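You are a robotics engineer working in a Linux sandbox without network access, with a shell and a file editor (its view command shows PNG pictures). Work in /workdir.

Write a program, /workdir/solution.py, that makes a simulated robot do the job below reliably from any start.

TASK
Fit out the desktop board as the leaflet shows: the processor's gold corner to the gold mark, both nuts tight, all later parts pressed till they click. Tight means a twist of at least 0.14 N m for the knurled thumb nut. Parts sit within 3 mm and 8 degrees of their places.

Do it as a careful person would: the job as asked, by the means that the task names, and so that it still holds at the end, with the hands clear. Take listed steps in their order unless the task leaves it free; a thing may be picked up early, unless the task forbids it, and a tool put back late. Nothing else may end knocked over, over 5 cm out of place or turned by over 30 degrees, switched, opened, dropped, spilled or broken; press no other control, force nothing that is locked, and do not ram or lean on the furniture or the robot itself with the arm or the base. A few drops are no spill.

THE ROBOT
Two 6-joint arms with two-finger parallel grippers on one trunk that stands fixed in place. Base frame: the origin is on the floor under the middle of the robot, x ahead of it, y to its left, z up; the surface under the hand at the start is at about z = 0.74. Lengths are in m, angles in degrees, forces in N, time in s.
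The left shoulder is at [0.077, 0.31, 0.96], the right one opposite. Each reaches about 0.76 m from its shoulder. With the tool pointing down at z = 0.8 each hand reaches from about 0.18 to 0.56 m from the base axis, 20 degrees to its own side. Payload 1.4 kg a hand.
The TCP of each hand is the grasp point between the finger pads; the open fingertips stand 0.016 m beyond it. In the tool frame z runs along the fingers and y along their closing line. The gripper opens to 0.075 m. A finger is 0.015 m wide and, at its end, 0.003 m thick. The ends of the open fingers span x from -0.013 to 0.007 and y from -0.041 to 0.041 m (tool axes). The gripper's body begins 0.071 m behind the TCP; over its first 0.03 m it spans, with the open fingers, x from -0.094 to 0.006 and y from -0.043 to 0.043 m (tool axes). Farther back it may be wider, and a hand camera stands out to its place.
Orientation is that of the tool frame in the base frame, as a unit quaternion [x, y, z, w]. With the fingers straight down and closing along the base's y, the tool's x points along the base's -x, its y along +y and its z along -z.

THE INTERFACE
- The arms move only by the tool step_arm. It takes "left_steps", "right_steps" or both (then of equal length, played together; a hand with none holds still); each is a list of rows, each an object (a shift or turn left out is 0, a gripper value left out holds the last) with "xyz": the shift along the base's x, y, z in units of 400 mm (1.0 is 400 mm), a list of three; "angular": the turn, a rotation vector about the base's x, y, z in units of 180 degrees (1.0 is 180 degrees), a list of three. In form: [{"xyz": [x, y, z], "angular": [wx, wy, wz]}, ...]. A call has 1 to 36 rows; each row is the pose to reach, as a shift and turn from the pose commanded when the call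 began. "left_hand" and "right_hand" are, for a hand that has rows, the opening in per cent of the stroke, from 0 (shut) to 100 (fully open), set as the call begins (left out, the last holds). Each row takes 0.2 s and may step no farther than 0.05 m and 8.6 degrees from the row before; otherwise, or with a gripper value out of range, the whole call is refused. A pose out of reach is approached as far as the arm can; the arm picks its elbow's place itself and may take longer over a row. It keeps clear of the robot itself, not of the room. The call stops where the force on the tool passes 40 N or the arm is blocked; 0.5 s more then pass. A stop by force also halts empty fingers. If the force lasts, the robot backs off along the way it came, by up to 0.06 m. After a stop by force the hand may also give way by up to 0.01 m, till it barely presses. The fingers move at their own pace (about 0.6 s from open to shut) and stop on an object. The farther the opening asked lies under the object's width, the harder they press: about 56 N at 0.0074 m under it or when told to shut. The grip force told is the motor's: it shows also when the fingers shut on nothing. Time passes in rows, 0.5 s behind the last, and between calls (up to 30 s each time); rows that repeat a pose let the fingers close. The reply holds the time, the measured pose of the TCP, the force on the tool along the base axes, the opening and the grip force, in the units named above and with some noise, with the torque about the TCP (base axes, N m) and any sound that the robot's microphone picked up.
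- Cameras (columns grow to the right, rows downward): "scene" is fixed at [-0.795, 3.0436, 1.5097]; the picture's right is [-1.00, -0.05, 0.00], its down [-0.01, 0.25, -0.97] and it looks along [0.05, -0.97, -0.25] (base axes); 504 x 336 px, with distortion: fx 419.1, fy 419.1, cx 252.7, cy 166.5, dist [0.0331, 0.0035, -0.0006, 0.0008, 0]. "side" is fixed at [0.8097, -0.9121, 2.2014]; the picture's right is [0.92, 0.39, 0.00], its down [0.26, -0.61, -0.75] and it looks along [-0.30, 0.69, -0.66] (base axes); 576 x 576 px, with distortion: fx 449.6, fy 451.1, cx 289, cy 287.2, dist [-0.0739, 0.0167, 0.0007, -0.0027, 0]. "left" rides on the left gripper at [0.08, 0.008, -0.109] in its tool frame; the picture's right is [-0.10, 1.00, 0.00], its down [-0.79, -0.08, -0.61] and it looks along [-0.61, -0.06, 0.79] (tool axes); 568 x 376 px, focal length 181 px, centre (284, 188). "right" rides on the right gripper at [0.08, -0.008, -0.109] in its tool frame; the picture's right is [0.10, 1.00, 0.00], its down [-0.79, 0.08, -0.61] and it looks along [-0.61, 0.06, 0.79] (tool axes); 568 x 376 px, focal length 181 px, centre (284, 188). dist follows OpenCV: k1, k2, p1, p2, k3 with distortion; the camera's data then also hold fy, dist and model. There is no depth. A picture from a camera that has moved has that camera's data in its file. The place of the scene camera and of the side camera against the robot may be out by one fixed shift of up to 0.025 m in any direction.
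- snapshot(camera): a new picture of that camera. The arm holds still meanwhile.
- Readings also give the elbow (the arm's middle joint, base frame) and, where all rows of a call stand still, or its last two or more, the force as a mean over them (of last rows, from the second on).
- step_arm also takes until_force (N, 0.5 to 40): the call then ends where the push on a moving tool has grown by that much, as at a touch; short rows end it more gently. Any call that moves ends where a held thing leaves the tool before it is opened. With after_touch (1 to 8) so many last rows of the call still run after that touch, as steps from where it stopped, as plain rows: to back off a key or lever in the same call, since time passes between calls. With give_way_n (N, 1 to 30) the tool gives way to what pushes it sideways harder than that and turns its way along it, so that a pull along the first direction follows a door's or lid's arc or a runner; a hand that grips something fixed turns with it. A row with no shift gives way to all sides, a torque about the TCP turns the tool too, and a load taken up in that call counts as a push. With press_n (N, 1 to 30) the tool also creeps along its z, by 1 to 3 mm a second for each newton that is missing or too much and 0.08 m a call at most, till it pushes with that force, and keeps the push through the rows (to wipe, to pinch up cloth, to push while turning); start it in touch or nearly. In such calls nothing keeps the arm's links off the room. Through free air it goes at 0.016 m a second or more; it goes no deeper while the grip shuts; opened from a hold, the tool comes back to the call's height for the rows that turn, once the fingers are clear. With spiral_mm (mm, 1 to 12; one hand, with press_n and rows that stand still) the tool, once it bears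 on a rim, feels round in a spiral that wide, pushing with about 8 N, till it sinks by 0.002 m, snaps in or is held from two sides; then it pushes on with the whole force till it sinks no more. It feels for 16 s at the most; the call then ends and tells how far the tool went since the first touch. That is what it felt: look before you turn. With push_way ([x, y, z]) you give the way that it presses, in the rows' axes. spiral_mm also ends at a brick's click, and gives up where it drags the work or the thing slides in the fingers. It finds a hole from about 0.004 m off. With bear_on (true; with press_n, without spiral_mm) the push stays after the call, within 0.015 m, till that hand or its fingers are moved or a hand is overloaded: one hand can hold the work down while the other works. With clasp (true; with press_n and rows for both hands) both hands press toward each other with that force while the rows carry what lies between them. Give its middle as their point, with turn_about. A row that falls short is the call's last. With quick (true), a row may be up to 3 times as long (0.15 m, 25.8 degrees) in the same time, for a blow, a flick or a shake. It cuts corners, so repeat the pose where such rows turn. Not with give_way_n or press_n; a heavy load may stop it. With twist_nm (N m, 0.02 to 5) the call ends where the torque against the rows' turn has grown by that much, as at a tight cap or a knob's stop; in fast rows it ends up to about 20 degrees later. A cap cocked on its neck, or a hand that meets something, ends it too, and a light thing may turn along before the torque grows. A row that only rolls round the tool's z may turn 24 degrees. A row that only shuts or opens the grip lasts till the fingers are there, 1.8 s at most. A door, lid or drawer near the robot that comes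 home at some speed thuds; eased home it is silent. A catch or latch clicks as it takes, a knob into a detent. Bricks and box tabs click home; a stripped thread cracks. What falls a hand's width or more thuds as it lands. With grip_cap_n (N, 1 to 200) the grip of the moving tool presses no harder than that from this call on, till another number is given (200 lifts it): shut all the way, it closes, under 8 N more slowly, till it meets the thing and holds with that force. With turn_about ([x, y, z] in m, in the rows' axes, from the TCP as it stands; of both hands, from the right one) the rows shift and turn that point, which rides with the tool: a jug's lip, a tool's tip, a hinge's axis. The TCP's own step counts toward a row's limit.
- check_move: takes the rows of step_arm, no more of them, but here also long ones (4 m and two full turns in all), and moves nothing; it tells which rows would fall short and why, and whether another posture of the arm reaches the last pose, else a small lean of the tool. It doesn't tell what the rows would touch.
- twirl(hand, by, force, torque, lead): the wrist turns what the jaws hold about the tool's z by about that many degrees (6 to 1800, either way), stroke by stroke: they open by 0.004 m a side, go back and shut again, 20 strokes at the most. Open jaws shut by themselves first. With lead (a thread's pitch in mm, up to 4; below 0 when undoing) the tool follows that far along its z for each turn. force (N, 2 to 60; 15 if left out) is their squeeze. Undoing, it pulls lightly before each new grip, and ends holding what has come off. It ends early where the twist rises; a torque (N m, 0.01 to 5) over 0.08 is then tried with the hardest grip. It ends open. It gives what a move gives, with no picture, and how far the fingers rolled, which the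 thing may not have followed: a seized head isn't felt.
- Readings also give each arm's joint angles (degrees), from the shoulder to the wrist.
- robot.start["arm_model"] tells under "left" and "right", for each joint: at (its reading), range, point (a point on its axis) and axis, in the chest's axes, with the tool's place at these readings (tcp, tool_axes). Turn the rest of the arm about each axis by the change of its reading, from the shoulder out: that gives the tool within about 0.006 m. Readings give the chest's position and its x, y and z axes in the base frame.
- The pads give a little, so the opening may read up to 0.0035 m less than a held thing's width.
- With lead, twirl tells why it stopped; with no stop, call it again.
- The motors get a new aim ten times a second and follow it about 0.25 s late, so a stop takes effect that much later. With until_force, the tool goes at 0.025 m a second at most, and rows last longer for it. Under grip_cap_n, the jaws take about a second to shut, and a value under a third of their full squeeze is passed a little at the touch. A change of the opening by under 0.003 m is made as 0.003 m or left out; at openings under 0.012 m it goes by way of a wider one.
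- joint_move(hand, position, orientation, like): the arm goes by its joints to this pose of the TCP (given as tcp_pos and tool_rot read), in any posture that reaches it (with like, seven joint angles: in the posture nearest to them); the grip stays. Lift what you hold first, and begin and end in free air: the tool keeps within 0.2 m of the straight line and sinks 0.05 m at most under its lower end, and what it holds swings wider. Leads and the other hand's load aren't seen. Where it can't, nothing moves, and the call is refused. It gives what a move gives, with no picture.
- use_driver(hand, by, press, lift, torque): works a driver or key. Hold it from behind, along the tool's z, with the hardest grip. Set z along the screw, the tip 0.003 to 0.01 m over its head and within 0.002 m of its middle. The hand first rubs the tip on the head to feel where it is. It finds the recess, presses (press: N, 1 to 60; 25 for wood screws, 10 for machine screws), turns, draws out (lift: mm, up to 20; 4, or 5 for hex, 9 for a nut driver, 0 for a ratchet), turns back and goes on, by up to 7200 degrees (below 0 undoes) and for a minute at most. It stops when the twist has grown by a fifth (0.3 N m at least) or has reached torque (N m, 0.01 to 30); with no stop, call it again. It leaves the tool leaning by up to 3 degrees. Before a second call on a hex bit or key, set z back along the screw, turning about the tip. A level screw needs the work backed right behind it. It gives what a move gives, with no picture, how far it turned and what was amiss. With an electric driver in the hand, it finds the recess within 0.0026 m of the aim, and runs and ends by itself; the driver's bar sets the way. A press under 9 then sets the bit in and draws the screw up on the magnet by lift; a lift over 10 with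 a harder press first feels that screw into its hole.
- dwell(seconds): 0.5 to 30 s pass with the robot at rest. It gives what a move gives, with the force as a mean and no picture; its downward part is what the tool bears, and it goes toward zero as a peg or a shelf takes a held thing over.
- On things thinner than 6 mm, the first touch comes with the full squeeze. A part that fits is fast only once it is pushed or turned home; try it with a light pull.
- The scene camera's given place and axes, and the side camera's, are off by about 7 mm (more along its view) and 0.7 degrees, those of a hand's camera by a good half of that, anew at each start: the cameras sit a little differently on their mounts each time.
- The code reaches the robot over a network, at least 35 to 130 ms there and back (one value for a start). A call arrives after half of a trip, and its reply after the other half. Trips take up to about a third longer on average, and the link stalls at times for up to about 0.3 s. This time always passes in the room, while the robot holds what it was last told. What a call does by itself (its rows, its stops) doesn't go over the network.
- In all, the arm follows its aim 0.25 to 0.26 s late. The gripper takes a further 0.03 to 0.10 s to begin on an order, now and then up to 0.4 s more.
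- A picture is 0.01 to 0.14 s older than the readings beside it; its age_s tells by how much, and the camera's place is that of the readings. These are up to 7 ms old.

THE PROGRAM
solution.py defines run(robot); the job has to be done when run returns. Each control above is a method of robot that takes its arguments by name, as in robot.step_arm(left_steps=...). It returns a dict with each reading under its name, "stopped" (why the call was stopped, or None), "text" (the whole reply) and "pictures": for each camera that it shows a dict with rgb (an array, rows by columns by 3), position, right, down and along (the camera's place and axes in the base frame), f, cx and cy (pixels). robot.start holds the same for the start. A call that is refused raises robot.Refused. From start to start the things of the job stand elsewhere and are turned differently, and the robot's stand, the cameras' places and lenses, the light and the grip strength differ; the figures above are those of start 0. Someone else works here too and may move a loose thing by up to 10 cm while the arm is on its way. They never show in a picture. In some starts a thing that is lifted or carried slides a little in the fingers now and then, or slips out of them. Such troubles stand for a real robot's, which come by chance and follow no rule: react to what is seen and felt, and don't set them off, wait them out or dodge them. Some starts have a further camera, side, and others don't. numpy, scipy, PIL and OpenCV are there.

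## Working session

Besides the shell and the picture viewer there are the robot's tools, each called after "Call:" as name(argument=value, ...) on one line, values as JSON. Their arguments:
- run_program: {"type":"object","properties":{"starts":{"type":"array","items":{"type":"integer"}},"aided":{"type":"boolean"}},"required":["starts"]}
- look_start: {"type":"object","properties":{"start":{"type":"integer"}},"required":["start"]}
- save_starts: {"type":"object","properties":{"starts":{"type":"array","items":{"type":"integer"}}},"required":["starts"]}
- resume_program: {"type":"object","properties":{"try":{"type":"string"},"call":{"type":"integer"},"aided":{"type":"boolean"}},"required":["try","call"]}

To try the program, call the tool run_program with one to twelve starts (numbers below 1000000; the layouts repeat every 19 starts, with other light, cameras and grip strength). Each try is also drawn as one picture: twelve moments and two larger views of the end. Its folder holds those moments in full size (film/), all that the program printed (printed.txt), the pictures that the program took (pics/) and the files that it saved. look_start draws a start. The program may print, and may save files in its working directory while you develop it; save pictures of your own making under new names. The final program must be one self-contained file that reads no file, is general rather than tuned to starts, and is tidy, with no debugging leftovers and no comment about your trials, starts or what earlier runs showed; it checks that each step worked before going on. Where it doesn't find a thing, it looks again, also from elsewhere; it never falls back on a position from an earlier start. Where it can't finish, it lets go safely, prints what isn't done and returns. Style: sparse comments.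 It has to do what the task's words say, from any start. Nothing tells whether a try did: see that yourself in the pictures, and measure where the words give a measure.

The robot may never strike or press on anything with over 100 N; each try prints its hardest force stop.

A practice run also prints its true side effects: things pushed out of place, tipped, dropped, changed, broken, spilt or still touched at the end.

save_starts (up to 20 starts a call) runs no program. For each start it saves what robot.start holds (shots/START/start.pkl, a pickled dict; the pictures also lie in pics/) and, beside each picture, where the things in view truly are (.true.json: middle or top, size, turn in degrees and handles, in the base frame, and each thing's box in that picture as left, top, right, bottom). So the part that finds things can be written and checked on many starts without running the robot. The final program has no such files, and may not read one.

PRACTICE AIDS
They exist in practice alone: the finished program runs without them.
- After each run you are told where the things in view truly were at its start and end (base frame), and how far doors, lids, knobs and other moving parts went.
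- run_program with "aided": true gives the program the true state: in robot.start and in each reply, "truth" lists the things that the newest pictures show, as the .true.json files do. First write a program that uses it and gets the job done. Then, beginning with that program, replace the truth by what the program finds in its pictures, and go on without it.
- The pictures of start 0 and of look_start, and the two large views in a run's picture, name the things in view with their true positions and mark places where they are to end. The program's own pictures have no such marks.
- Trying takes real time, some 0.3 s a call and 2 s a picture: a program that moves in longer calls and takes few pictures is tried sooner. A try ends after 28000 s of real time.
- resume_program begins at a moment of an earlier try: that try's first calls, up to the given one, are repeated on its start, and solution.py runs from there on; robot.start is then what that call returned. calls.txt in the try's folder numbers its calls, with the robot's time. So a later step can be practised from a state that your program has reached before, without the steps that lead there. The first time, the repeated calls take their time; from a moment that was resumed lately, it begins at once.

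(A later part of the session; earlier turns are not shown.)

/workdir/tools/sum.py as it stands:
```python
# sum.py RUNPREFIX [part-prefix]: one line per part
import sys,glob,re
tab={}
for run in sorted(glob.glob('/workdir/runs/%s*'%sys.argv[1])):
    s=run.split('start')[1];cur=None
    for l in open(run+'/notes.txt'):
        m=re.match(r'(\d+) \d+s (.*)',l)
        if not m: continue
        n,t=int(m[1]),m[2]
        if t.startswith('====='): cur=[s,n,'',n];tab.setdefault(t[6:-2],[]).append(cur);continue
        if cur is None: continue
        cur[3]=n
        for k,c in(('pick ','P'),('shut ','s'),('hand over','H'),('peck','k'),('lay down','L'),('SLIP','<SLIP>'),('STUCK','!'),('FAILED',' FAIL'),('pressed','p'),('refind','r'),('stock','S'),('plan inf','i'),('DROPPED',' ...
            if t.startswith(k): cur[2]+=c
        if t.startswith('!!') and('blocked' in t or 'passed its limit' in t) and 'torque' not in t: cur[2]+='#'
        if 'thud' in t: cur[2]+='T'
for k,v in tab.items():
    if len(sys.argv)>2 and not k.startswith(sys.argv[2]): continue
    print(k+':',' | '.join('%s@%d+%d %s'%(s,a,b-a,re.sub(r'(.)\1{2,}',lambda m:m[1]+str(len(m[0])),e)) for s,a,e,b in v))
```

```bash
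cd /workdir; python3 tools/sum.py 053 | cut -c1-800; for r in runs/053_*; do echo $r $(grep -c "TIME" $r/notes.txt) $(grep -c "EXC" $r/notes.txt) $(grep -c Traceback $r/notes.txt); done
```

```text
processor: 193@62+31 Psk | 195@47+36 Psk | 198@46+44 Psk | 199@50+30 Psk | 200@70+30 Psk | 201@47+30 Psk | 202@47+28 Psk | 203@46+32 Psk | 204@45+34 Psk | 206@46+28 Psk | 207@48+36 Psk | 208@47+38 Ps<SLIP>rPsk
socket frame: 193@93+36 Psk | 195@83+32 Psk | 198@90+28 Psk | 199@80+38 Psk | 200@100+29 Psk | 201@77+31 Psk | 202@75+39 Psk | 203@78+32 Psk | 204@79+37 Psk | 206@74+38 Psk | 207@84+31 Psk | 208@85+32 Psk
cooler: 193@129+30 Psk | 195@115+30 Psk | 198@118+34 Psk | 199@118+28 Psk | 200@129+37 rPsk | 201@108+31 Psk | 202@114+30 Psk | 203@110+34 Psk | 204@116+34 Psk | 206@112+45 Pskk | 207@115+28 Psk | 208@117+80 iDriDrrPsLPsk
thumb nut: 193@159+100 Psk | 193@259+103 Psk | 193@362+15  | 195@145+125 Psk | 195@270+131 Psk | 195@401+15  | 198@152+99 Psk | 198@251+115 Psk | 198@366+15  | 199@146+106 Psk | 199@252+109 Psk | 199@361+15  | 200@166+167 iDr3iDiDriDrPsk | 200@333+114 Pskk | 200@447+15  | 201@139+135 Psk | 201@274+133 Psk | 201@407+15  | 202@144+113 Psk | 202@257+96 Psk | 202@353+15  | 203@144+86 Psk | 203@230+108 Psk | 203@338+14  | 204@150+108 Psk | 204@258+103 Psk | 204@361+15  | 206@157+113 Psk | 206@270+105 Psk | 206@375+15  | 207@143+95 Psk | 207@238+104 Psk | 207@342+14  | 208@197+130 Psk | 208@327+111 Psk | 208@438+15 
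fan: 193@377+27 Psk | 195@416+28 Psk | 198@381+30 Psk | 199@376+50 iDrPsk | 200@462+25 Psk | 201@422+39 iDrPsk | 202@368+27 Ps | 203@352+70 P3sk | 204@376+33 Psk | 206@390+28 Psk | 207@356+35 Psk | 208@453+31 Ps
square heat sink: 193@404+54 PsLPsk## | 195@444+68 PsLPsk##np | 198@411+55 Psk# | 199@426+45 PsHsk | 200@487+68 PPsk | 201@461+50 Psk# | 202@395+44 Psk | 203@422+52 PsLPsk# | 204@409+52 PPsk# | 206@418+35 Psk# | 207@391+38 Psk | 208@484+72 PsLPsk##np
long heat sink: 193@458+284 PsHsHHsLPsHHsHsLr4S4PsHs!LPsHsk | 193@742+364 rrggrrS4rrS3r!r4gS4rS4r!r4S TIME | 195@512+45 PsHsk# | 195@557+46 PsHsk | 198@466+258 PsHsk9HsHsk#nk#np | 198@724+321 PsHsHsHLPsHsHsHsLr4S4rSSPsHs!LPsknk | 199@471+55 PrPsHsk | 199@526+79 iPPsHsk | 200@555+37 PsHsk | 200@592+46 PsHsk | 201@511+54 PsHsk# | 201@565+206 PsHsk#nk#n#3pPsk#nk#np | 202@439+46 PsHsk | 202@485+46 PsHsk | 203@474+49 PsHsk | 203@523+35 PsHsk | 204@461+64 iDrPsHsk | 204@525+44 PsHsk | 206@453+38 Psk | 206@491+51 PsHsk | 207@429+486 PPsLPsHsk##nk#nk3##nkk#nk#nk##n##p#3pPskn#3ppPskn##p FAIL | 207@915+146 iDriDriDrPPsHsHsknknk | 207@1061+217 Psknkknkn##p##pPskn#3pPPsPs! FAIL | 207@1278+48 rPsHsk | 208@556+43 PsHsk | 208@599+78 PsHsLiDriDriDri!i!i! FAIL | 208@677+7 i!i!i! FAIL | 208@684+6 i!i!i! FAI
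clock cell: 195@603+82 PsHsHsk | 198@1045+46 Pssk | 199@605+30 gPsk | 200@638+44 Pssk | 201@771+11 i!i!i! FAIL | 201@831+39 Ps4k | 202@531+37 Psk | 203@558+66 Ps4HsHsHsk | 204@569+33 Ps | 206@542+28 Ps | 207@1326+62 PPsHsH TIME | 208@690+7 i!i!i! FAIL | 208@743+48 i!i!Ps4Ps4i! FAIL | 208@791+27 i!i!Ps4i! FAIL
stick drive: 195@685+45 Pskp | 198@1091+44 Pskp | 199@635+41 Pskp | 200@682+43 Pskp | 201@782+49 Psk#p | 202@568+48 Pskp | 203@624+40 Pskp | 204@602+45 Pskp | 206@570+43 Pskp | 208@697+46 Pskp
drive heat sink: 195@730+60 Psk3 | 198@1135+30 Psk | 199@676+31 Psk | 200@725+47 Psk#np | 201@870+260 PskiDr4S3rrS4rr!r4S3rrS3rr! FAIL | 201@1130+96 r4SSrrS TIME | 202@616+36 Psk | 203@664+37 Psk | 204@647+40 Psk | 206@613+38 Psk# | 208@818+42 Psk
memory stick: 195@790+28 Psk | 195@818+29 Psk | 198@1165+28 Psk | 198@1193+31 Psk | 199@707+31 Psk | 199@738+28 Psk | 200@772+87 Psk5 | 200@859+30 Psk | 202@652+36 Psk | 202@688+35 Psk | 203@701+27 Psk | 203@728+34 Psk | 204@687+35 Psk | 204@722+33 Psk | 206@651+29 Psk | 206@680+27 Psk | 208@860+28 Psk | 208@888+36 Psk#
security module: 195@847+46 PsHsk# | 198@1224+73 iDriDrPsHsL TIME | 199@766+49 PsHsk | 200@889+48 PsHsk | 202@723+83 P3sHsHskk# | 203@762+352 PsHsLiDrP6DrPsHsHsk##nk##nkk##nk##np | 204@755+56 PsHsk# | 206@707+50 PsHsk | 208@924+85 PsHsHsHsHs
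buzzer: 195@893+320 PsLPPTsr4SSrrS3rr!r4SSrrSSr!r4SSrrSSrr! FAIL | 199@815+50 PsLPsk | 200@937+59 PsLPsk | 202@806+103 PsLPsk##n#4p#p | 203@1114+83 PsLPsLPsk | 204@811+41 PsLPsk | 206@757+153 PsLPskHsHsk | 208@1009+193 PsLPsk##nk##nkk##nLPsk#
start button: 195@1213+24 PsHs TIME | 199@865+48 PsHs | 200@996+44 PsHsk | 202@909+216 PsHsLiDriDr4S3rrSiDrPsPsHsHsk | 203@1197+45 PsHsk | 204@852+48 PsHsk | 206@910+376 iPiPiPiPiP#siPiPiP!r4S4rrSPsHsLPsHsHsk##n#4p##p | 208@1202+123 PsHsHsHsk##
wireless module: 199@913+32 PsHs | 200@1040+39 PsHs | 202@1125+41 PsHsk | 203@1242+63 PsPsHsHs | 204@900+56 PsHsk | 206@1286+11 PsH TIME | 208@1325+40 PsHs TIME
network card: 199@945+73 PsHskk# | 200@1079+115 PsPsPsHsLPsHskp | 202@1166+56 PsHsk# | 203@1305+38 PsHs TIME | 204@956+44 PsHsk
video card: 199@1018+85 PsHsHsHsk##p | 200@1194+70 PsHsHsk#p | 202@1222+71 PsHsHsk#p | 204@1000+71 PsHskp
runs/053_start193 1 0 0
runs/053_start195 1 0 0
runs/053_start198 1 0 0
runs/053_start199 0 0 0
runs/053_start200 0 0 0
runs/053_start201 1 0 0
runs/053_start202 0 0 0
runs/053_start203 1 0 0
runs/053_start204 0 0 0
runs/053_start206 1 0 0
runs/053_start207 1 0 0
runs/053_start208 1 0 0
```

```bash
cd /workdir; ls; ls runs 2>/dev/null | tail -20; cat tools/sum.py | head -50
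```

```text
__pycache__
b.sh
boards.pkl
caldata.pkl
chk.py
data
dev
e1.py
e10.py
e2.py
e20.py
e21.py
e22.py
e23.py
e24.py
e25.py
e26.py
e27.py
e3.py
e4.py
e5.py
e6.py
e7.py
e8.py
e9.py
final.py
kin8.pkl
look.py
mk.sh
n.sh
o0.txt
o1.txt
o2.txt
o3.txt
pics
poses8.pkl
pv.py
runs
sfm.py
sfm8.pkl
shots
show.py
solution.py
src
start0
t100.py
t101.py
t102.py
t103.py
t104.py
t105.py
t106.py
t107.py
t108.py
t109.py
t110.py
t111.py
t112.py
t113.py
t114.py
t115.py
t116.py
t117.py
t118.py
t119.py
t120.py
t121.py
t122.py
t123.py
t124.py
t125.py
t126.py
t127.py
t128.py
t129.py
t130.py
t131.py
t132.py
t140.py
t141.py
t142.py
t143.py
t144.py
t145.py
t146.py
t147.py
t148.py
t150.py
t151.py
t152.py
t153.py
t154.py
t155.py
t156.py
t160.py
t161.py
t162.py
t163.py
t164.py
t165.py
t166.py
t167.py
t170.py
t171.py
t172.py
t173.py
t174.py
t175.py
t176.py
t177.py
t178.py
t179.py
t180.py
t181.py
t182.py
t183.py
t184.py
t185.py
t186.py
t187.py
t188.py
t46.py
t50.py
t51.py
t52.py
t53.py
t54.py
t55.py
t56.py
t57.py
t58.py
t59.py
t60.py
t61.py
t62.py
t65.py
t66.py
t67.py
t68.py
t69.py
t70.py
t71.py
t72.py
t73.py
t74.py
t75.py
t76.py
t77.py
t78.py
t79.py
t80.py
t81.py
t82.py
t83.py
t84.py
t85.py
t86.py
t87.py
t88.py
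t89.py
t90.py
t91.py
t92.py
t93.py
t94.py
t95.py
t96.py
t97.py
t98.py
t99.py
tab.py
tools
v
vw.py
x10.py
x11.py
x12.py
x13.py
x14.py
x15.py
x16.py
x17.py
x18.py
x5.py
x6.py
x7.py
x8.py
x9.py
xlib.py
052_start177
052_start178
052_start181
052_start182
052_start184
052_start187
052_start188
052_start189
053_start193
053_start195
053_start198
053_start199
053_start200
053_start201
053_start202
053_start203
053_start204
053_start206
053_start207
053_start208
# sum.py RUNPREFIX [part-prefix]: one line per part
import sys,glob,re
tab={}
for run in sorted(glob.glob('/workdir/runs/%s*'%sys.argv[1])):
    s=run.split('start')[1];cur=None
    for l in open(run+'/notes.txt'):
        m=re.match(r'(\d+) \d+s (.*)',l)
        if not m: continue
        n,t=int(m[1]),m[2]
        if t.startswith('====='): cur=[s,n,'',n];tab.setdefault(t[6:-2],[]).append(cur);continue
        if cur is None: continue
        cur[3]=n
        for k,c in(('pick ','P'),('shut ','s'),('hand over','H'),('peck','k'),('lay down','L'),('SLIP','<SLIP>'),('STUCK','!'),('FAILED',' FAIL'),('pressed','p'),('refind','r'),('stock','S'),('plan inf','i'),('DROPPED','<DROP>'),('pad ','d'),('no click','n'),('TIME',' TIME'),('drag ','D'),('gone','g')):
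            if t.startswith(k): cur[2]+=c
        if t.startswith('!!') and('blocked' in t or 'passed its limit' in t) and 'torque' not in t: cur[2]+='#'
        if 'thud' in t: cur[2]+='T'
for k,v in tab.items():
    if len(sys.argv)>2 and not k.startswith(sys.argv[2]): continue
    print(k+':',' | '.join('%s@%d+%d %s'%(s,a,b-a,re.sub(r'(.)\1{2,}',lambda m:m[1]+str(len(m[0])),e)) for s,a,e,b in v))
```

```bash
cd /workdir; cat src/q_job.py
```

```text
# ---------------------------------------------------------------- the job

PATIENCE = 1400


class Job(Fitter):
    def fetch(self, part):
        """Picks a part up. Tells the hand that holds it."""
        for hand in self.hands.values():
            if hand.part is part:
                return hand
        if any(hand.part for hand in self.hands.values()):
            raise Stuck('a hand is not free')
        part.fetches, places = part.fetches + 1, []
        while len(places) < 18 and sum(norm(place - places[-1]) < 0.008 for place in places) < 8:
            self.locate(part)
            places.append(part.middle)
            hand = None if self.make_room(part) else self.pick(part, self.planner(part))
            if hand:
                part.fetches = 0
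                return hand
            if part.empties > 1 and (part.state == 'astray' or part.kind.ribbed):
                break
        part.empties = 0
        part.decoys.append(places[-1])
        part.lose(places[-1])
        raise Stuck('the %s could not be picked up' % part.kind.name)

    def make_room(self, part):
        """Lays the video card down elsewhere if it stands before a part that is hard to get at. Tells whether it did."""
        card = self.scene.parts[-1]
        if card.state != 'home' or part.state != 'loose' or card.T is None:
            return False
        hard = part.fetches > 1 or part.misses > 1 or len(part.drags) > 1 or beyond_reach(part.middle) > 0.035
        if not hard or norm(card.middle - part.middle) > 0.17 or part.middle[0] < card.middle[0] - 0.02:
            return False
        self.lay_down(self.arrange(card)[0])
        return True

    def arrange(self, part):
        """Fetches the part and passes it on till a hand can seat it. Tells that hand, the seat that it can reach, and the terrain."""
        hand, misses = self.fetch(part), 0
        planner = self.planner(part)
        for _ in range(9):
            self.in_hand(hand, [hand.look()], self.scene.around())
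            cost, seat = self.seating(hand, planner.terrain, self.scene.board)
            if hand.pecks >= len(SEARCH):
                planner.grasps.shun(hand.grasp.G[0])
                cost, part.holds, planner = cost + np.inf, part.holds + 1, self.planner(part)
            step = planner.best({hand.side: (hand.grasp, np.zeros(1), cost)})
            note('next', cost, step.cost, step.taker is not None, step.rest is not None)
            if step.side is None or misses > 2 or step.rest is not None:
                if step.rest is None:
                    planner.grasps.shun(hand.grasp.G[0])
                    self.lay_down(hand)
                else:
                    self.set_down(hand, step.rest, planner.terrain)
                hand = self.fetch(part)
                planner, misses = self.planner(part), 0
            elif step.taker is None:
                return hand, seat, planner.terrain
            elif self.hand_over(hand, step, planner.terrain):
                hand = hand.other
            else:
                planner.grasps.shun(step.taker.G[0])
                planner, misses = self.planner(part), misses + 1
        raise Stuck('there is no way to get the %s to its place' % part.kind.name)

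    def insert(self, part):
        """Brings a part into its seat and lets go of it."""
        part.layings = 0
        for _ in range(5):
            hand, seat, terrain = self.arrange(part)
            if self.seat(hand, seat, terrain):
                if not part.fast and self.sits(part, hand.look()):
                    part.fast = not part.kind.clicks and not part.kind.stop
                return
        self.grasps(part.kind).shun(hand.grasp.G[0])
        raise Stuck('the %s does not go into its place' % part.kind.name)

    def waits(self, part):
        """Whether a nut is run down and has to wait for the other one, so that the cooler stays level."""
        fellows = [p for p in self.scene.parts if p.kind is part.kind and p.state != 'seated']
        return part.state == 'seated' and part.turns > LOOSE_TURNS and bool(fellows)

    def fasten(self, part):
        if part.kind.stop:
            alone = any(p.kind is part.kind and p.state != 'seated' for p in self.scene.parts)
            return self.screw(part, LOOSE_TURNS if alone else MOST_TURNS)
        for _ in range(2):
            hand = self.press_home(part)
            if part.fast or not self.sits(part, hand.look()):
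                return
        if part.kind.name == 'clock cell':
            self.roll(part)
        part.state = 'seated' if part.fast else 'astray'

    def free_hands(self):
        for hand in list(self.hands.values()) * 2:
            try:
                if hand.part is not None:
                    self.lay_down(hand)
            except Slipped:
                self.mislay(hand)
            except Exception as trouble:
                note('STUCK', trouble if isinstance(trouble, Stuck) else traceback.format_exc()[-700:])
                print('The %s hand cannot let go: %s' % (hand.side, trouble))

    def mislay(self, hand):
        """Gives up a part that has left the fingers."""
        part, place = hand.part, apply(hand.load, hand.part.model.middle)
        note('SLIP', part.kind.name, hand.load)
        hand.part = None
        part.lose(np.r_[place[:2], TABLE_Z + 0.01])
        hand.glide(shifted(hand.tool, 0.02 * Z))

    def fit_part(self, part):
        """Some tries to bring a part into its seat and make it fast."""
        for _ in range(3):
            if part.fast or self.waits(part) or part.spent > PATIENCE:
                return
            began = self.hands['left'].reply['t']
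            try:
                if part.state != 'seated':
                    self.insert(part)
                if part.state == 'seated' and not part.fast:
                    self.fasten(part)
            except Slipped as slip:
                self.mislay(slip.hand)
            except Exception as trouble:
                note('STUCK', trouble if isinstance(trouble, Stuck) else traceback.format_exc()[-700:])
                print('Trouble with the %s: %s' % (part.kind.name, trouble))
                self.free_hands()
            part.spent += self.hands['left'].reply['t'] - began

    def mend(self):
        """Refits a part that has been heard to pop out of its seat. The tall ones are the likeliest."""
        fast = [part for part in self.scene.parts if part.fast and part.kind.clicks]
        if sum(hand.clicks for hand in self.hands.values()) >= len(fast):
            return
        note('POPPED')
        for part in sorted(fast, key=lambda p: -p.T[2, 3] - p.model.high[2])[:5]:
            if all(self.sits(part, view) for view in self.close_up(part, ())):
                self.press_home(part)
                part.fast, found = True, part.fast
            else:
                part.fast, part.spent, found = False, 0, True
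                self.fit_part(part)
            if found:
                break
        self.hands['left'].clicks = sum(part.fast for part in fast) - self.hands['right'].clicks

    def work(self):
        self.survey()
        for step in self.steps:
            parts = [part for part in self.scene.parts if part.kind in step]
            for part in parts * 3:
                self.fit_part(part)
            self.mend()
            if not all(part.fast for part in self.scene.parts if part.kind in step or part.state in ('seated', 'astray')):
                raise Stuck('a step of the leaflet could not be finished')

    def withdraw(self):
        """Lets go of everything and takes the hands out of the way."""
        for hand in self.hands.values():
            try:
                self.free_hands()
                hand.park(self.scene.terrain() if self.scene else Terrain([], 0.83))
            except Exception as trouble:
                print('The %s hand stays where it is: %s' % (hand.side, trouble))


def run(robot):
    job = Job(robot)
    try:
        job.work()
    except Exception as trouble:
        print('Stopped:', trouble)
    job.withdraw()
    undone = [part.kind.name for part in job.scene.parts if not part.fast] if job.scene else ['everything']
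    print('Not done: ' + ', '.join(undone) if undone else 'The board is fitted out.')
```

```bash
cd /workdir; python3 tools/sum.py 053 clock; for s in 201 208; do awk '/===== clock/{f=1} f{print; n++} n>22{exit}' runs/053_start$s/notes.txt | cut -c1-220; echo; done; sed -n 1,200p src/l_plan.py
```

```text
clock cell: 195@603+82 PsHsHsk | 198@1045+46 Pssk | 199@605+30 gPsk | 200@638+44 Pssk | 201@771+11 i!i!i! FAIL | 201@831+39 Ps4k | 202@531+37 Psk | 203@558+66 Ps4HsHsHsk | 204@569+33 Ps | 206@542+28 Ps | 207@1326+62 PPsHsH TIME | 208@690+7 i!i!i! FAIL | 208@743+48 i!i!Ps4Ps4i! FAIL | 208@791+27 i!i!Ps4i! FAIL
771 2078s ===== clock cell 0
774 2090s board 0.80 347 [ 0.1 -1.2 -0.1 -0.  -0.1 -0.2] 1
774 2090s examine clock cell ((0.52 0.40 1)) at[641 180 745] z[-0. -0.  1.] y[0.01 1.   0.  ] E(-1 1 -0 t0/0)
777 2099s board 0.69 55 [ 2.7  1.1 -1.1 -0.2 -0.  -0. ] 2
777 2099s examine clock cell ((0.71 0.82 1)) at[643 182 745] z[-0. -0.  1.] y[-0.  1.  0.] E(1 3 -0 t0/0)
777 2099s plan inf False False
777 2099s STUCK the clock cell cannot be got at
780 2105s board 0.00 0 [0. 0. 0. 0. 0. 0.] 2
780 2105s examine clock cell ((0.68 0.69 1)) at[642 183 745] z[-0. -0.  1.] y[-0.02  1.    0.  ] E(0 4 -0 t0/0)
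780 2105s plan inf False False
780 2105s STUCK the clock cell cannot be got at
782 2108s board 0.00 0 [0. 0. 0. 0. 0. 0.] 2
782 2108s examine clock cell ((0.66 0.64 1)) at[643 183 745] z[-0. -0.  1.] y[-0.02  1.    0.  ] E(1 4 -0 t0/0)
782 2108s plan inf False False
782 2108s STUCK the clock cell cannot be got at
782 2108s FAILED clock cell
782 2108s saved after_clock_cell cpu 299 rss 354
782 2108s ===== stick drive 0
785 2118s board 0.00 0 [0. 0. 0. 0. 0. 0.] 2
785 2118s examine stick drive ((1.05 0.93 1)) at[ 524 -281  753] z[ 0. -0.  1.] y[0.08 1.   0.  ] E(-0 2 -0 t0/0)
785 2118s plan 16.63 False False
785 2118s pick stick drive right at[ 521 -317  765] z[ 0.03  0.34 -0.94] y[ 1.   -0.08 -0.  ] 22.0mm 38.0mm 11.0mm
787 2124s board 0.00 0 [0. 0. 0. 0. 0. 0.] 2

690 1834s ===== clock cell 0
692 1840s board 0.00 0 [0. 0. 0. 0. 0. 0.] 2
692 1840s examine clock cell ((0.79 0.54 1)) at[595 127 745] z[ 0. -0.  1.] y[0.02 1.   0.  ] E(2 -2 0 t0/0)
692 1840s plan inf False False
692 1840s STUCK the clock cell cannot be got at
695 1845s board 0.00 0 [0. 0. 0. 0. 0. 0.] 2
695 1845s examine clock cell ((0.82 0.54 1)) at[594 126 745] z[ 0. -0.  1.] y[0.03 1.   0.  ] E(1 -3 0 t0/0)
695 1845s plan inf False False
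695 1845s STUCK the clock cell cannot be got at
697 1848s board 0.00 0 [0. 0. 0. 0. 0. 0.] 2
697 1848s examine clock cell ((0.82 0.56 1)) at[594 126 745] z[ 0. -0.  1.] y[0.04 1.   0.  ] E(1 -3 0 t0/0)
697 1848s plan inf False False
697 1848s STUCK the clock cell cannot be got at
697 1848s FAILED clock cell
697 1848s saved after_clock_cell cpu 261 rss 379
697 1848s ===== stick drive 0
700 1857s board 0.77 336 [ 1.3 -1.1  0.3 -0.  -0.1 -0. ] 1
700 1857s examine stick drive ((1.12 0.91 1)) at[ 463 -332  753] z[0. 0. 1.] y[-0.02  1.   -0.  ] E(1 -2 -0 t0/0)
700 1857s plan 8.19 False False
700 1857s pick stick drive right at[ 463 -335  767] z[-0.01  0.34 -0.94] y[ 1.    0.02 -0.  ] 22.0mm 38.0mm 8.9mm
703 1864s board 0.74 323 [ 1.2 -0.7 -1.  -0.   0.1 -0.1] 1
703 1864s again 0.96/0.86/1.0 [-1.3 -0.5  0.2  0.9  0.1 -0.1] E(-1 -3 -0 t1/0) [0.54 0.7  0.39]
704 1868s arrive [ 0.  -3.9  2.5]mm



# ---------------------------------------------------------------- planning

PICKING, HANDING, LETTING_GO = 0.008, 0.012, 0.005
STAND_OFF, HAND_OVER, PINCH, SHORT = 0.05, 2.5, 0.0015, 0.002
LAYING = {'clock cell': 14, 'drive heat sink': 7, 'stick drive': 4, 'long heat sink': 4}


def meeting_poses(side):
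    """Poses of the giving hand in the air between the two arms."""
    draw = np.random.default_rng(0).uniform
    q = draw((-58, 0, -45, -70, -70, -110), (-20, 60, 50, 75, 70, 110), (120000, 6)) * DEG * (SIDE[side], 1, 1, 1, 1, 1)
    T = fk(side, q)
    return T[(abs(T[:, :3, 3] - (0.39, 0, 0.93)) < (0.08, 0.1, 0.08)).all(1) & (T[:, 2, 2] < 0.35)][:5000]


MEETINGS = {side: meeting_poses(side) for side in SIDE}


def in_view(kind, load, eyes, hands, terrain=None):
    """For each camera's place, the share of a part that it sees past some hands, given as pose and opening."""
    marks, normals = apply(load, kind.skin.points[::7]), kind.skin.normals[::7] @ load[:3, :3].T
    back = eyes[:, None] - marks
    ray = marks[:, None] + back[:, :, None] * np.geomspace(0.02, 0.8, 14)[:, None]
    free = np.all([np.minimum(*hand_distance(apply(inv(tool), ray), opening)).min(2) > 0 for tool, opening in hands], 0)
    if terrain is not None:
        free &= (ray[..., 2] > terrain.height(ray)).all(2)
    facing = np.maximum((back * normals).sum(2) / norm(back) / norm(normals), 0)
    return (facing * free).mean(1) / np.maximum(facing.mean(1), np.sqrt(0.25 * facing.mean(1)))


def rate_holds(cal, side, grasps, poses, terrain, slack, loose=None, slant=0.55):
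    """The cost of holding the part at each pose in each grasp.

    In a seat the fingertips need room both ways: opened, and squeezed into the part's outline."""
    cost = np.full((len(poses), len(grasps)), np.inf, np.float32)
    upward = np.float32(poses[:, 2, :3]) @ np.float32(grasps.G[:, 1:3, :3]).transpose(1, 2, 0)
    pairs = np.argwhere((upward[1] < 0.05) & (abs(upward[0]) < slant))
    for at, held in [batch.T for batch in np.array_split(pairs, 1 + len(pairs) // 6000)]:
        tools, width = poses[at] @ inv(grasps.G[held]), grasps.width[held]
        room = cal.reach(side, tools)[1]
        ok = np.flatnonzero(room > 0.5 * DEG)
        gaps = [width[ok] + slack] + [np.maximum(width[ok] - 0.003, 0)] * (slack == LETTING_GO)
        tips = np.min([terrain.clearance(shifted(tools[ok], 0.0012 * Z), opened(FINGER_BALLS[:40], gap)) for gap in gaps], 0)
        ok, tips = ok[tips >= 0], tips[tips >= 0]
        fingers = opened(FINGER_BALLS, width[ok] + slack)
        near = terrain.clearance(shifted(tools[ok], 0.003 * Z), fingers)
        far = np.minimum(terrain.clearance(tools[ok], BODY_BALLS), terrain.clearance(tools[ok], opened(SLIDER_BALLS, width[ok] + slack)))
        total = 2 * lack(room[ok], 9 * DEG) + 2 * lack(near, 0.006) + 2 * lack(far, 0.016) + 0.6 * (1 + tools[ok, 2, 2])
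        total += 6 * lack(room[ok], 3.5 * DEG) + 8 * lack(far, 0.005)
        if slack == LETTING_GO:
            eye = (tools[ok] @ cal.mount(side))[:, 2, 3] - poses[at[ok], 2, 3]
            total += 3 * lack(tips, 0.0038) + 3 * lack(near, 0.004) + 3 * lack(eye, 0.09)
        if loose is not None:
            total += 8 * lack(np.minimum(loose.clearance(tools[ok], fingers), loose.clearance(tools[ok], BODY_BALLS) - 0.006), 0.013)
        cost[at[ok], held[ok]] = np.where((near > -0.0007) & (far > (0.0005 if slack == LETTING_GO else 0.003)), total, np.inf)
    return cost


def rate_stations(*arguments, extra=0):
    """For each grasp the cost of holding the part at the best of some poses, and which pose that is."""
    cost = rate_holds(*arguments) + np.reshape(extra, (-1, 1))
    return cost.min(0), cost.argmin(0)


def rate_picks(cal, side, grasps, poses, terrain, loose):
    """Like rate_holds, for taking a part up. The bracket of a card that lies flat gives no hold."""
    pinches = (grasps.width < PINCH) & (poses[:, 2, 2:3] < 0.9)
    return np.where(pinches, np.inf, rate_holds(cal, side, grasps, poses, terrain, PICKING, loose))


def rate_seats(cal, side, grasps, seats, terrain, extra=0):
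    lean, short = norm(seats[:, 2, :2] - seats[0, 2, :2]), norm(seats[:, :3, 3] - seats[0, :3, 3]) > 0
    return rate_stations(cal, side, grasps, seats, terrain, LETTING_GO, extra=extra + 1.5 * short + 10 * lean + 35 * abs(seats[:, 2, 1] - seats[0, 2, 1]))


def hands_apart(first, second):
    """The least distance between two hands that hold one part, with a discount on that of their bodies."""
    gaps = []
    for one, other in ((first, second), (second, first)):
        M = np.float32(one.G @ inv(other.G))
        balls = [opened(FINGER_BALLS[:12], other.width), opened(FINGER_BALLS[::3], other.width + HANDING),
                 opened(FINGER_BALLS[1::3], other.width + HANDING), opened(SLIDER_BALLS[::3], other.width + HANDING)]
        width = np.float32(one.width)[:, None]
        fingers, body = hand_distance(apply(M, np.float32(np.concatenate(balls, 1)[..., :3])), width, HANDING)
        bodies = np.minimum(*hand_distance(apply(M, np.float32(BODY_BALLS[::2, :3])), width, HANDING)) - BODY_BALLS[::2, 3]
        gaps += [fingers.min(1), body.min(1) / 2.5, bodies.min(1) / 2.5]
    return np.min(gaps, 0)


def rate_pairs(first, second, least):
    facing = (first.G[:, 2, :3] * second.G[:, 2, :3]).sum(1)
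    cost, ok = np.full(len(facing), np.inf), np.flatnonzero(facing < 0.55)
    if len(ok):
        gap = hands_apart(first[ok], second[ok])
        cost[ok] = np.where(gap > least, HAND_OVER + 6 * lack(gap, 0.007) + 12 * lack(gap, 0.004) + 2 * np.maximum(facing[ok], 0), np.inf)
    return cost


def varied(cost, most):
    """Some of the cheaper choices, not all alike."""
    noisy = cost - 0.7 * np.random.default_rng(0).gumbel(size=len(cost))
    chosen = np.union1d(np.argsort(noisy)[:most], np.argsort(cost)[:most // 10])
    return chosen[np.isfinite(cost[chosen])]


class Step:
    """A grasp of one arm and what comes next: the seat, a meeting at which the other arm takes over, or a rest on the mat."""

    def __init__(self, side, grasp, cost, meeting=None, taker=None, rest=None):
        self.side, self.grasp, self.cost, self.meeting, self.taker, self.rest = side, grasp, cost, meeting, taker, rest


class Planner:
    """Finds the grasps by which a part gets to its seat: one, or more with hand-overs in the air or a rest on the mat."""

    def __init__(self, cal, scene, part, grasps):
        self.cal, self.scene, self.part, self.kind, self.grasps = cal, scene, part, part.kind, grasps
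        self.terrain, self.loose = scene.terrain([part]), scene.loose(part)
        home, before = scene.board @ part.seat, grasps.cost + 2 * part.kind.ribbed * (grasps.width > 0.05)
        ends = lambda side, seatings, short: rate_seats(cal, side, grasps, shifted(home @ seatings, short * Z), self.terrain)[0] + 1500 * short
        self.ends = {side: ends(side, part.kind.seatings, 0) + before for side in SIDE}
        if min(cost.min() for cost in self.ends.values()) > 9:
            self.ends = {side: np.minimum(*[ends(side, part.kind.all_seatings, short) for short in (0, SHORT)]) + before for side in SIDE}
        self.relays, self.rests, self.effort = {}, None, 1

    def spots(self, pitch):
        """Level places on the mat and the rack."""
        scene, terrain = self.scene, self.terrain
        spots = apply(scene.board, np.array(list(itertools.product(*[np.arange(*b, pitch) for b in scene.mat.T], [0]))))
        spots[:, 2] = terrain.height(spots)
        level = terrain.height(spots, -3) < np.minimum(spots[:, 2], TABLE_Z + 0.006) + 0.001
        edge = np.min([terrain.height(spots + 0.013 * way) for way in (X, Y, -X, -Y)], 0) < spots[:, 2] - 0.001
        rack = (spots[:, 1] > scene.board[1, 3]) & ~edge & (self.kind.name != 'thumb nut')
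        return spots[level & (spots[:, 0] > 0.33) & ((spots[:, 2] < TABLE_Z + 0.002) | rack)]

    def free(self, poses):
        """Those poses at which the part lies clear of everything."""
        if len(poses) > 4000:
            return np.vstack([self.free(half) for half in np.array_split(poses, 2)])
        outline = apply(poses, self.kind.hull[::3])
        return poses[(self.terrain.height(outline, 4).max(1) < outline[..., 2].min(1) + 0.002) & (self.loose.height(outline, 7).max(1) == 0)]

    def straight(self, poses):
        """For each pose at rest, the cost of taking the part from there straight to its seat."""
        cost = np.full(len(poses), np.inf)
        for side, chosen in [(side, varied(self.ends[side], 100)) for side in SIDE]:
            picks = rate_picks(self.cal, side, self.grasps[chosen], poses, self.terrain, self.loose)
            cost = np.minimum(cost, (picks + self.ends[side][chosen]).min(1, initial=np.inf))
        return cost + 2 * (apply(poses, self.kind.hull)[..., 2].min(-1) > TABLE_Z + 0.002)

    def prospects(self, poses):
        """Roughly the cost of going on from each pose at rest. For hand-overs it is best if both arms can take the part."""
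        grasps = self.grasps[varied(self.grasps.cost, 300)]
        picks = [(rate_picks(self.cal, side, grasps, poses, self.terrain, self.loose) + grasps.cost).min(1) for side in SIDE]
        least = min(30, *[ends.min() for ends in self.ends.values()])
        return np.minimum(self.straight(poses), least + 5 + np.minimum(picks, 20).mean(0) + np.minimum(np.min(picks, 0), 30))

    def roughly(self, rate, poses):
        """The cost of some poses, allowing for a part that comes to lie a little off."""
        cost = rate(poses)
        shaken = [rate(pose(rz(yaw * DEG) @ poses[:, :3, :3], poses[:, :3, 3] + np.array([x, y, 0]) * MM))
                  for x, y, yaw in ((5, 0, 7), (-5, 0, 7), (0, 5, -7), (0, -5, -7))]
        return (cost + np.minimum(shaken, cost + 8).sum(0)) / 5

    def resting(self):
        """Poses on the mat from which a hand can take the part straight to its seat, each with the cost of that."""
        if self.rests is None:
            spots, chance, found = self.spots(0.02), np.random.default_rng(self.part.layings), []
            spots = spots[(self.terrain.height(spots, -1) < TABLE_Z + 0.012) & (spots[:, 0] < 0.62) & (abs(spots[:, 1]) < 0.42)]
            for rest in self.kind.steady:
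                poses = self.kind.lying(rest, chance.uniform(0, 2 * np.pi, (12, len(spots))), spots).reshape(-1, 4, 4)
                poses = chance.permutation(self.free(poses))[:700 if self.kind.turns else 2000]
                poses = poses[varied(self.straight(poses), 40)]
                found.append((poses, self.roughly(self.straight, poses)))
            self.rests = [np.concatenate(a) for a in zip(*found)]
        return self.rests

    def takers(self, side, relays):
        """Grasps with the cost of all that follows them: so many more hand-overs, and the seating."""
        if not relays:
            chosen = varied(self.ends[side], 250 * self.effort)
            return self.grasps[chosen], self.ends[side][chosen]
        if (side, relays) not in self.relays:
            later, after = self.takers(OTHER[side], relays - 1)
            last = varied(after, 60) if len(after) else []
            middle = varied(self.grasps.cost, 40000 * self.effort // max(len(last), 1))
            cost = np.full(len(middle), np.inf)
            for k in last:
                pairs = rate_pairs(self.grasps[middle], later[np.full(len(middle), k)], 0.0022 / self.effort)
                cost = np.minimum(cost, pairs + after[k] + self.grasps.cost[middle] + 1)
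            chosen = varied(cost, 250)
            self.relays[side, relays] = self.grasps[middle[chosen]], cost[chosen]
        return self.relays[side, relays]

    def meeting(self, side, given, taken):
        """The cost of the best pose in the air for a hand-over, and the giver's pose there."""
        givers, across = MEETINGS[side], given.G[0] @ inv(taken.G[0])
        ready = across @ pose(p=-STAND_OFF * Z)
```

```bash
cd /workdir; cat tools/dev.py; cat src/k_grasp.py; diff dev/src_run052/g_terrain.py src/g_terrain.py; diff dev/src_run052/i_kinds.py src/i_kinds.py; diff dev/src_run052/k_grasp.py src/k_grasp.py
```

```text
exec(open('/workdir/tools/base.py').read());exec(open('/workdir/src/z_dev.py').read())
def note(*a,view=None,show=()):
    if a[0]!='run': print(' '.join(fmt(x) for x in a))
class NoRobot:
    start=None;Refused=Exception
def job_of(run,name='state'): return resume(NoRobot(),glob.glob('runs/%s*'%run)[0]+'/%s.pkl'%name)
def put(hand,T,opening=None):
    hand.q=hand.aim=hand.cal.readings(hand.side,T)
    if opening is not None: hand.opening=opening
def synth(job,camera,extra=()):
    th=job.scene.around()+list(extra)
    for h in job.hands.values():
        th+=[(fingers(h.opening),h.tool),(palm(h.opening),h.tool)]+([(h.part.model,h.load)] if h.part else [])
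    th=[(m,T) for m,T in th if apply(inv(camera)@T,m.corners)[:,2].min()>0.003 or m is BOARD]
    c,f,n,o=render(th,camera,(0,0,568,376),1);c[0]=MAT
    return np.clip(c[f],0,255).astype(np.uint8)[::-1,::-1].copy()
def view_of(d):
    v=View.__new__(View);v.__dict__.update(d);v.pixels=cv2.imdecode(d['pixels'],1);v.blocked=np.zeros((HEIGHT,WIDTH),np.uint8)
    v.hand=[(fingers(v.opening),v.tool),(fingers(v.other[1]),v.other[0])];return v
def live(d):
    v=view_of(d);tool,opening,links=v.other
    corners=0.04*np.array(list(itertools.product((-1,1),repeat=3)))
    bodies=bodies_of([(palm(opening),tool),(CAMERA_CASE,tool)])+[c+corners for c in links]
    v.arm=[b for b in bodies if apply(inv(v.camera),b)[:,2].min()>0]
    v.palm=outline_mask(v.camera,bodies_of([(palm(v.opening),v.tool)]),3);v.blocked=v.palm|outline_mask(v.camera,v.arm,3);v.backdrop=v.strange=None
    return v


# ---------------------------------------------------------------- ways to hold a part

ANCHOR = np.array([-1, 0, 12]) * MM
WIDEST = 0.0695


def lack(value, enough):
    return np.maximum(1 - value / enough, 0) ** 2


def finger_face():
    """Points of a finger's inner face as x, setback and z. The pad's come first, then a guard around it."""
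    pad = [(x, 0, z) for z in np.arange(13.6, -9, -2) for x in np.arange(4.5, -8, -2.4)]
    guard = [(x, 1.3, z) for z in np.arange(17, -13, -5) for x in (8, 0.88 * z - 23)] + [(x, 1.3, 17) for x in (-4, 0, 4)]
    guard += [(x, 1.3 - 0.05 * (z + 12), z) for z in np.arange(-12, -60, -9) for x in np.linspace(7, 1.29 * z - 17, 5)]
    return np.array(pad + guard) * MM, len(pad)


def anchors(low, high, narrow):
    """Places for the fingertip on a face: along its middle lines, at its corners and along its long edges."""
    insets = np.array([-1, 1.5, 4, 7, 12]) * MM
    middle, half = (low + high) / 2, (high - low) / 2
    steps = [[s * (h - inset) for inset in insets if inset < h - MM for s in (1, -1)] * (not thin)
             for h, thin in zip(half, narrow)]
    places = [(0, 0)] + [(u, 0) for u in steps[0]] + [(0, v) for v in steps[1]]
    places += [(u, v) for u in steps[0][2:8] for v in steps[1][2:8] if abs(half[0] - abs(u) - half[1] + abs(v)) < MM]
    for k in (0, 1):
        if half[k] > 0.025:
            places += [(along, across)[::1 - 2 * k] for along in half[k] * np.array([-0.6, 0.6]) for across in steps[1 - k][2::]]
    return middle + np.array(places)


class Grasps:
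    """Poses of a part in the tool frame, each with the fingers' distance, a cost, and how much farther they may open."""

    def __init__(self, G, width, cost, play):
        self.G, self.width, self.cost, self.play = G, width, cost, play

    def __getitem__(self, index):
        return Grasps(self.G[index], self.width[index], self.cost[index], self.play[index])

    def __len__(self):
        return len(self.cost)

    def shun(self, G):
        """Makes the grasps dear that are like one that failed."""
        alike = (self.G[:, :3, :3] * G[:3, :3]).sum((1, 2)) > 1 + 2 * np.cos(22 * DEG)
        self.cost = self.cost + 4 * alike * (norm(apply(self.G @ inv(G), ANCHOR) - ANCHOR) < 0.012)

    def leaning(self, angle):
        """Deep grasps on a standing card's top edge, come at aslant. The card swings square as the fingers shut."""
        at = apply(inv(self.G), ANCHOR - 0.005 * Z)
        fits = (abs(self.G[:, 1, 0]) > 0.99) & (self.G[:, 2, 2] < -0.85) & (abs(at[:, 2] - 0.057) < 0.004)
        swing = pose(ry(angle), at - at @ ry(angle).T)
        return Grasps(self.G @ swing, self.width + 0.03 * abs(angle), np.where(fits, self.cost + 1 + abs(angle), np.inf), self.play)


def tools_on(solid, axis, skews=()):
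    """Sets of the tool's poses with the fingers on both sides of a solid, each with its extra cost."""
    low, high, across = solid.corners.min(0), solid.corners.max(0), [(axis + 1) % 3, (axis + 2) % 3]
    round_about = np.argmax(abs(solid.normals[-1])) if len(solid.corners) > 16 else None
    spots = anchors(low[across], high[across], [round_about not in (None, axis, k) for k in across])
    places = np.tile((low + high) / 2, (len(spots), 1))
    places[:, across] = spots
    square = np.roll(np.eye(3), axis - 1, 0) @ ry(np.arange(0, 360, 5) * DEG)
    square = np.vstack([square, square @ rz(np.pi)])
    for about, skew in [(0, 0)] + [s[1:] for s in skews if s[0] == axis]:
        R = turn(about, skew * DEG) @ (square[square[:, 2, 2] < -0.2] if skew else square)
        yield pose(R[:, None], places - (R @ ANCHOR)[:, None]).reshape(-1, 4, 4), 1.2 * bool(skew)


def grasps_of(kind):
    found = [close_on(kind, kind.body, batch, extra) for axis in np.flatnonzero(np.ptp(kind.body[0].corners, axis=0) < WIDEST)
             for tools, extra in tools_on(kind.body[0], axis, kind.skews) for batch in np.array_split(tools, 1 + len(tools) // 2000)]
    if kind.tab:
        found.append(close_on(kind, kind.body, *next(tools_on(kind.body[1], 2))))
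        G, width, cost, _ = close_on(kind, [kind.tab], *next(tools_on(kind.tab, 1)))
        guarded = np.vstack([FINGER_BALLS + shift for shift in MM * np.array([(2, 0, 1.5, 0), (-2, 0, 1.5, 0)])])
        play, free = np.zeros(len(G)), np.arange(len(G))
        for slack in np.arange(0.004, 0.0161, 0.001):
            points = np.float32(apply(inv(G[free]), opened(guarded, width.min() + slack)[:, :3]))
            for solid in kind.body:
                if solid is not kind.tab:
                    beside = (points @ np.float32(solid.normals.T) > np.float32(solid.offsets + 0.0003)).any(-1).all(-1)
                    points, free = points[beside], free[beside]
            play[free] = slack
        found.append([a[play > 0.0045] for a in (G, width, cost + 0.5 + 2 * lack(play, 0.012), play)])
    return Grasps(*[np.concatenate(a) for a in zip(*found)])


def close_on(kind, solids, tools, extra):
    """Shuts the fingers from poses in the part's frame, and keeps the grasps that hold."""
    face, pads = finger_face()
    origins, way = np.float32(apply(tools, face * (1, 0, 1))), np.float32(tools[:, :3, 1])
    sides = np.full((2,) + origins.shape[:2], -1, np.float32)
    for solid in solids:
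        slope = (way @ np.float32(solid.normals.T) + np.float32(1e-7)).T[..., None]
        crossings = np.moveaxis(np.float32(solid.offsets) - origins @ np.float32(solid.normals.T), -1, 0) / slope
        ends = np.where(slope > 0, crossings, 1).min(0), np.where(slope < 0, -crossings, 1).min(0)
        np.maximum(sides, np.array(ends) - np.float32(face[:, 1]), out=sides, where=ends[0] + ends[1] > 0)
    stops = sides.max(2)
    touch = (sides[..., :pads] > stops[..., None] - 0.001) & (stops[..., None] > -1)
    count, width = touch.sum(2), stops.sum(0)
    spots = touch @ face[:pads] / np.maximum(count, 1)[..., None]
    slant = (norm(spots[0] - spots[1]) - 0.002) / np.maximum(width, MM)
    G = inv(shifted(tools, way * (stops[0] - stops[1])[:, None] / 2))
    depth = np.minimum(0.0146 - face[:pads, 2], np.minimum(0.009 - face[:pads, 0], face[:pads, 0] + 0.012))
    hold = np.minimum((touch * depth).max(2).min(0), 0.007)
    keep = (count.min(0) >= 4) & (hold > 0.0025) & (slant < 0.5) & (width < WIDEST)
    G, width, spots = G[keep], width[keep], spots.mean(0)[keep]
    lever = norm((apply(G, kind.model.middle) - spots) * (1, 0, 1))
    cost = extra + 10 / count.min(0)[keep] + ((0.007 - hold[keep]) / 0.003) ** 2 + lever / 0.04 + 2 * np.maximum(slant[keep], 0)
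    outline = np.vstack([kind.model.corners[::1 + len(kind.model.corners) // 60], kind.skin.points[::12]])
    keep = hand_distance(apply(G, outline), width[:, None])[1].min(1) > 0.004
    return G[keep], width[keep], cost[keep], np.minimum(0.075 - width[keep], 0.016)
51c51
<         rear = np.interp(level, z, back)
---
>         rear = min(np.interp(level, z, back), 1.29 * level - 14.8)
69c69
< SLIDER_BALLS = MM * np.array([(x, y, z, 0) for x in (-78, -50, -22, 6) for y in (-26, 26) for z in (-62, -76)])
---
> SLIDER_BALLS = MM * np.array([(x, y, z, 0) for x in (-92, -60, -27, 6) for y in (-26, 26) for z in (-62, -76)])
86c86,87
<     finger = np.max([x - 5.5, 0.66 * z - 0.75 * x - 14.9, z - 15, -76 - z, -gap, gap - outer], 0)
---
>     back = np.minimum(0.66 * z - 0.75 * x - 14.9, 0.79 * z - 0.61 * x - 9.1)
>     finger = np.max([x - 5.5, back, z - 15, -76 - z, -94 - x, -gap, gap - outer], 0)
24c24
<     cants: leans that a slot allows. shown: what can be seen of it in its foam. A broad part lies flat in its seat."""
---
>     shown: what can be seen of it in its foam. A broad part lies flat in its seat."""
40c40
<         self.plain, self.tab = Model(plain) if plain else self.model, tab and solids[tab]
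---
>         self.plain, self.ribbed, self.tab = Model(plain) if plain else self.model, bool(plain), tab and solids[tab]
42,46c42,46
<         tipped = [pose(ry(a), (-0.0017 * np.sin(a), 0, self.model.high[0] * abs(np.sin(a)) + self.entry - JUST_INSIDE)) @ self.twins
<                   for a in np.radians(leans)]
<         canted = [pose(ry(a * DEG)) @ self.twins for a in (-3, 3, -6, 6)]
<         self.seatings = np.vstack([self.twins] + tipped + canted[:2] * (name == 'clock cell'))
<         self.cants = np.vstack(canted)[:99 * bool(skews)]
---
>         tipped = lambda a, b: pose(ry(a) @ rx(b), (-0.0017 * np.sin(a), 0, self.model.high[:2] @ abs(np.sin([a, b])) + self.entry - JUST_INSIDE))
>         canted = [pose(ry(a * DEG)) for a in (-3, 3, -6, 6)]
>         usual = [np.eye(4)] + [tipped(a * DEG, 0) for a in leans] + canted[:2] * (name == 'clock cell')
>         unusual = canted * bool(skews) + [tipped(a * DEG, b * DEG) for a in leans if abs(a) == 18 for b in (-8, 8)]
>         self.seatings, self.all_seatings = [np.vstack([T @ self.twins for T in ways]) for ways in (usual, usual + unusual)]
96c96,97
<         self.turns, self.presses, self.layings, self.fetches, self.misses = 0, 0, 0, 0, 0
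---
>         self.turns, self.presses, self.layings, self.fetches, self.misses, self.empties, self.holds = 0, 0, 0, 0, 0, 0, 0
>         self.offset = np.zeros(3)
17c17
<     guard += [(x, 1.3 - 0.05 * (z + 12), z) for z in np.arange(-12, -60, -9) for x in np.linspace(7, 0.88 * z - 22, 5)]
---
>     guard += [(x, 1.3 - 0.05 * (z + 12), z) for z in np.arange(-12, -60, -9) for x in np.linspace(7, 1.29 * z - 17, 5)]
```

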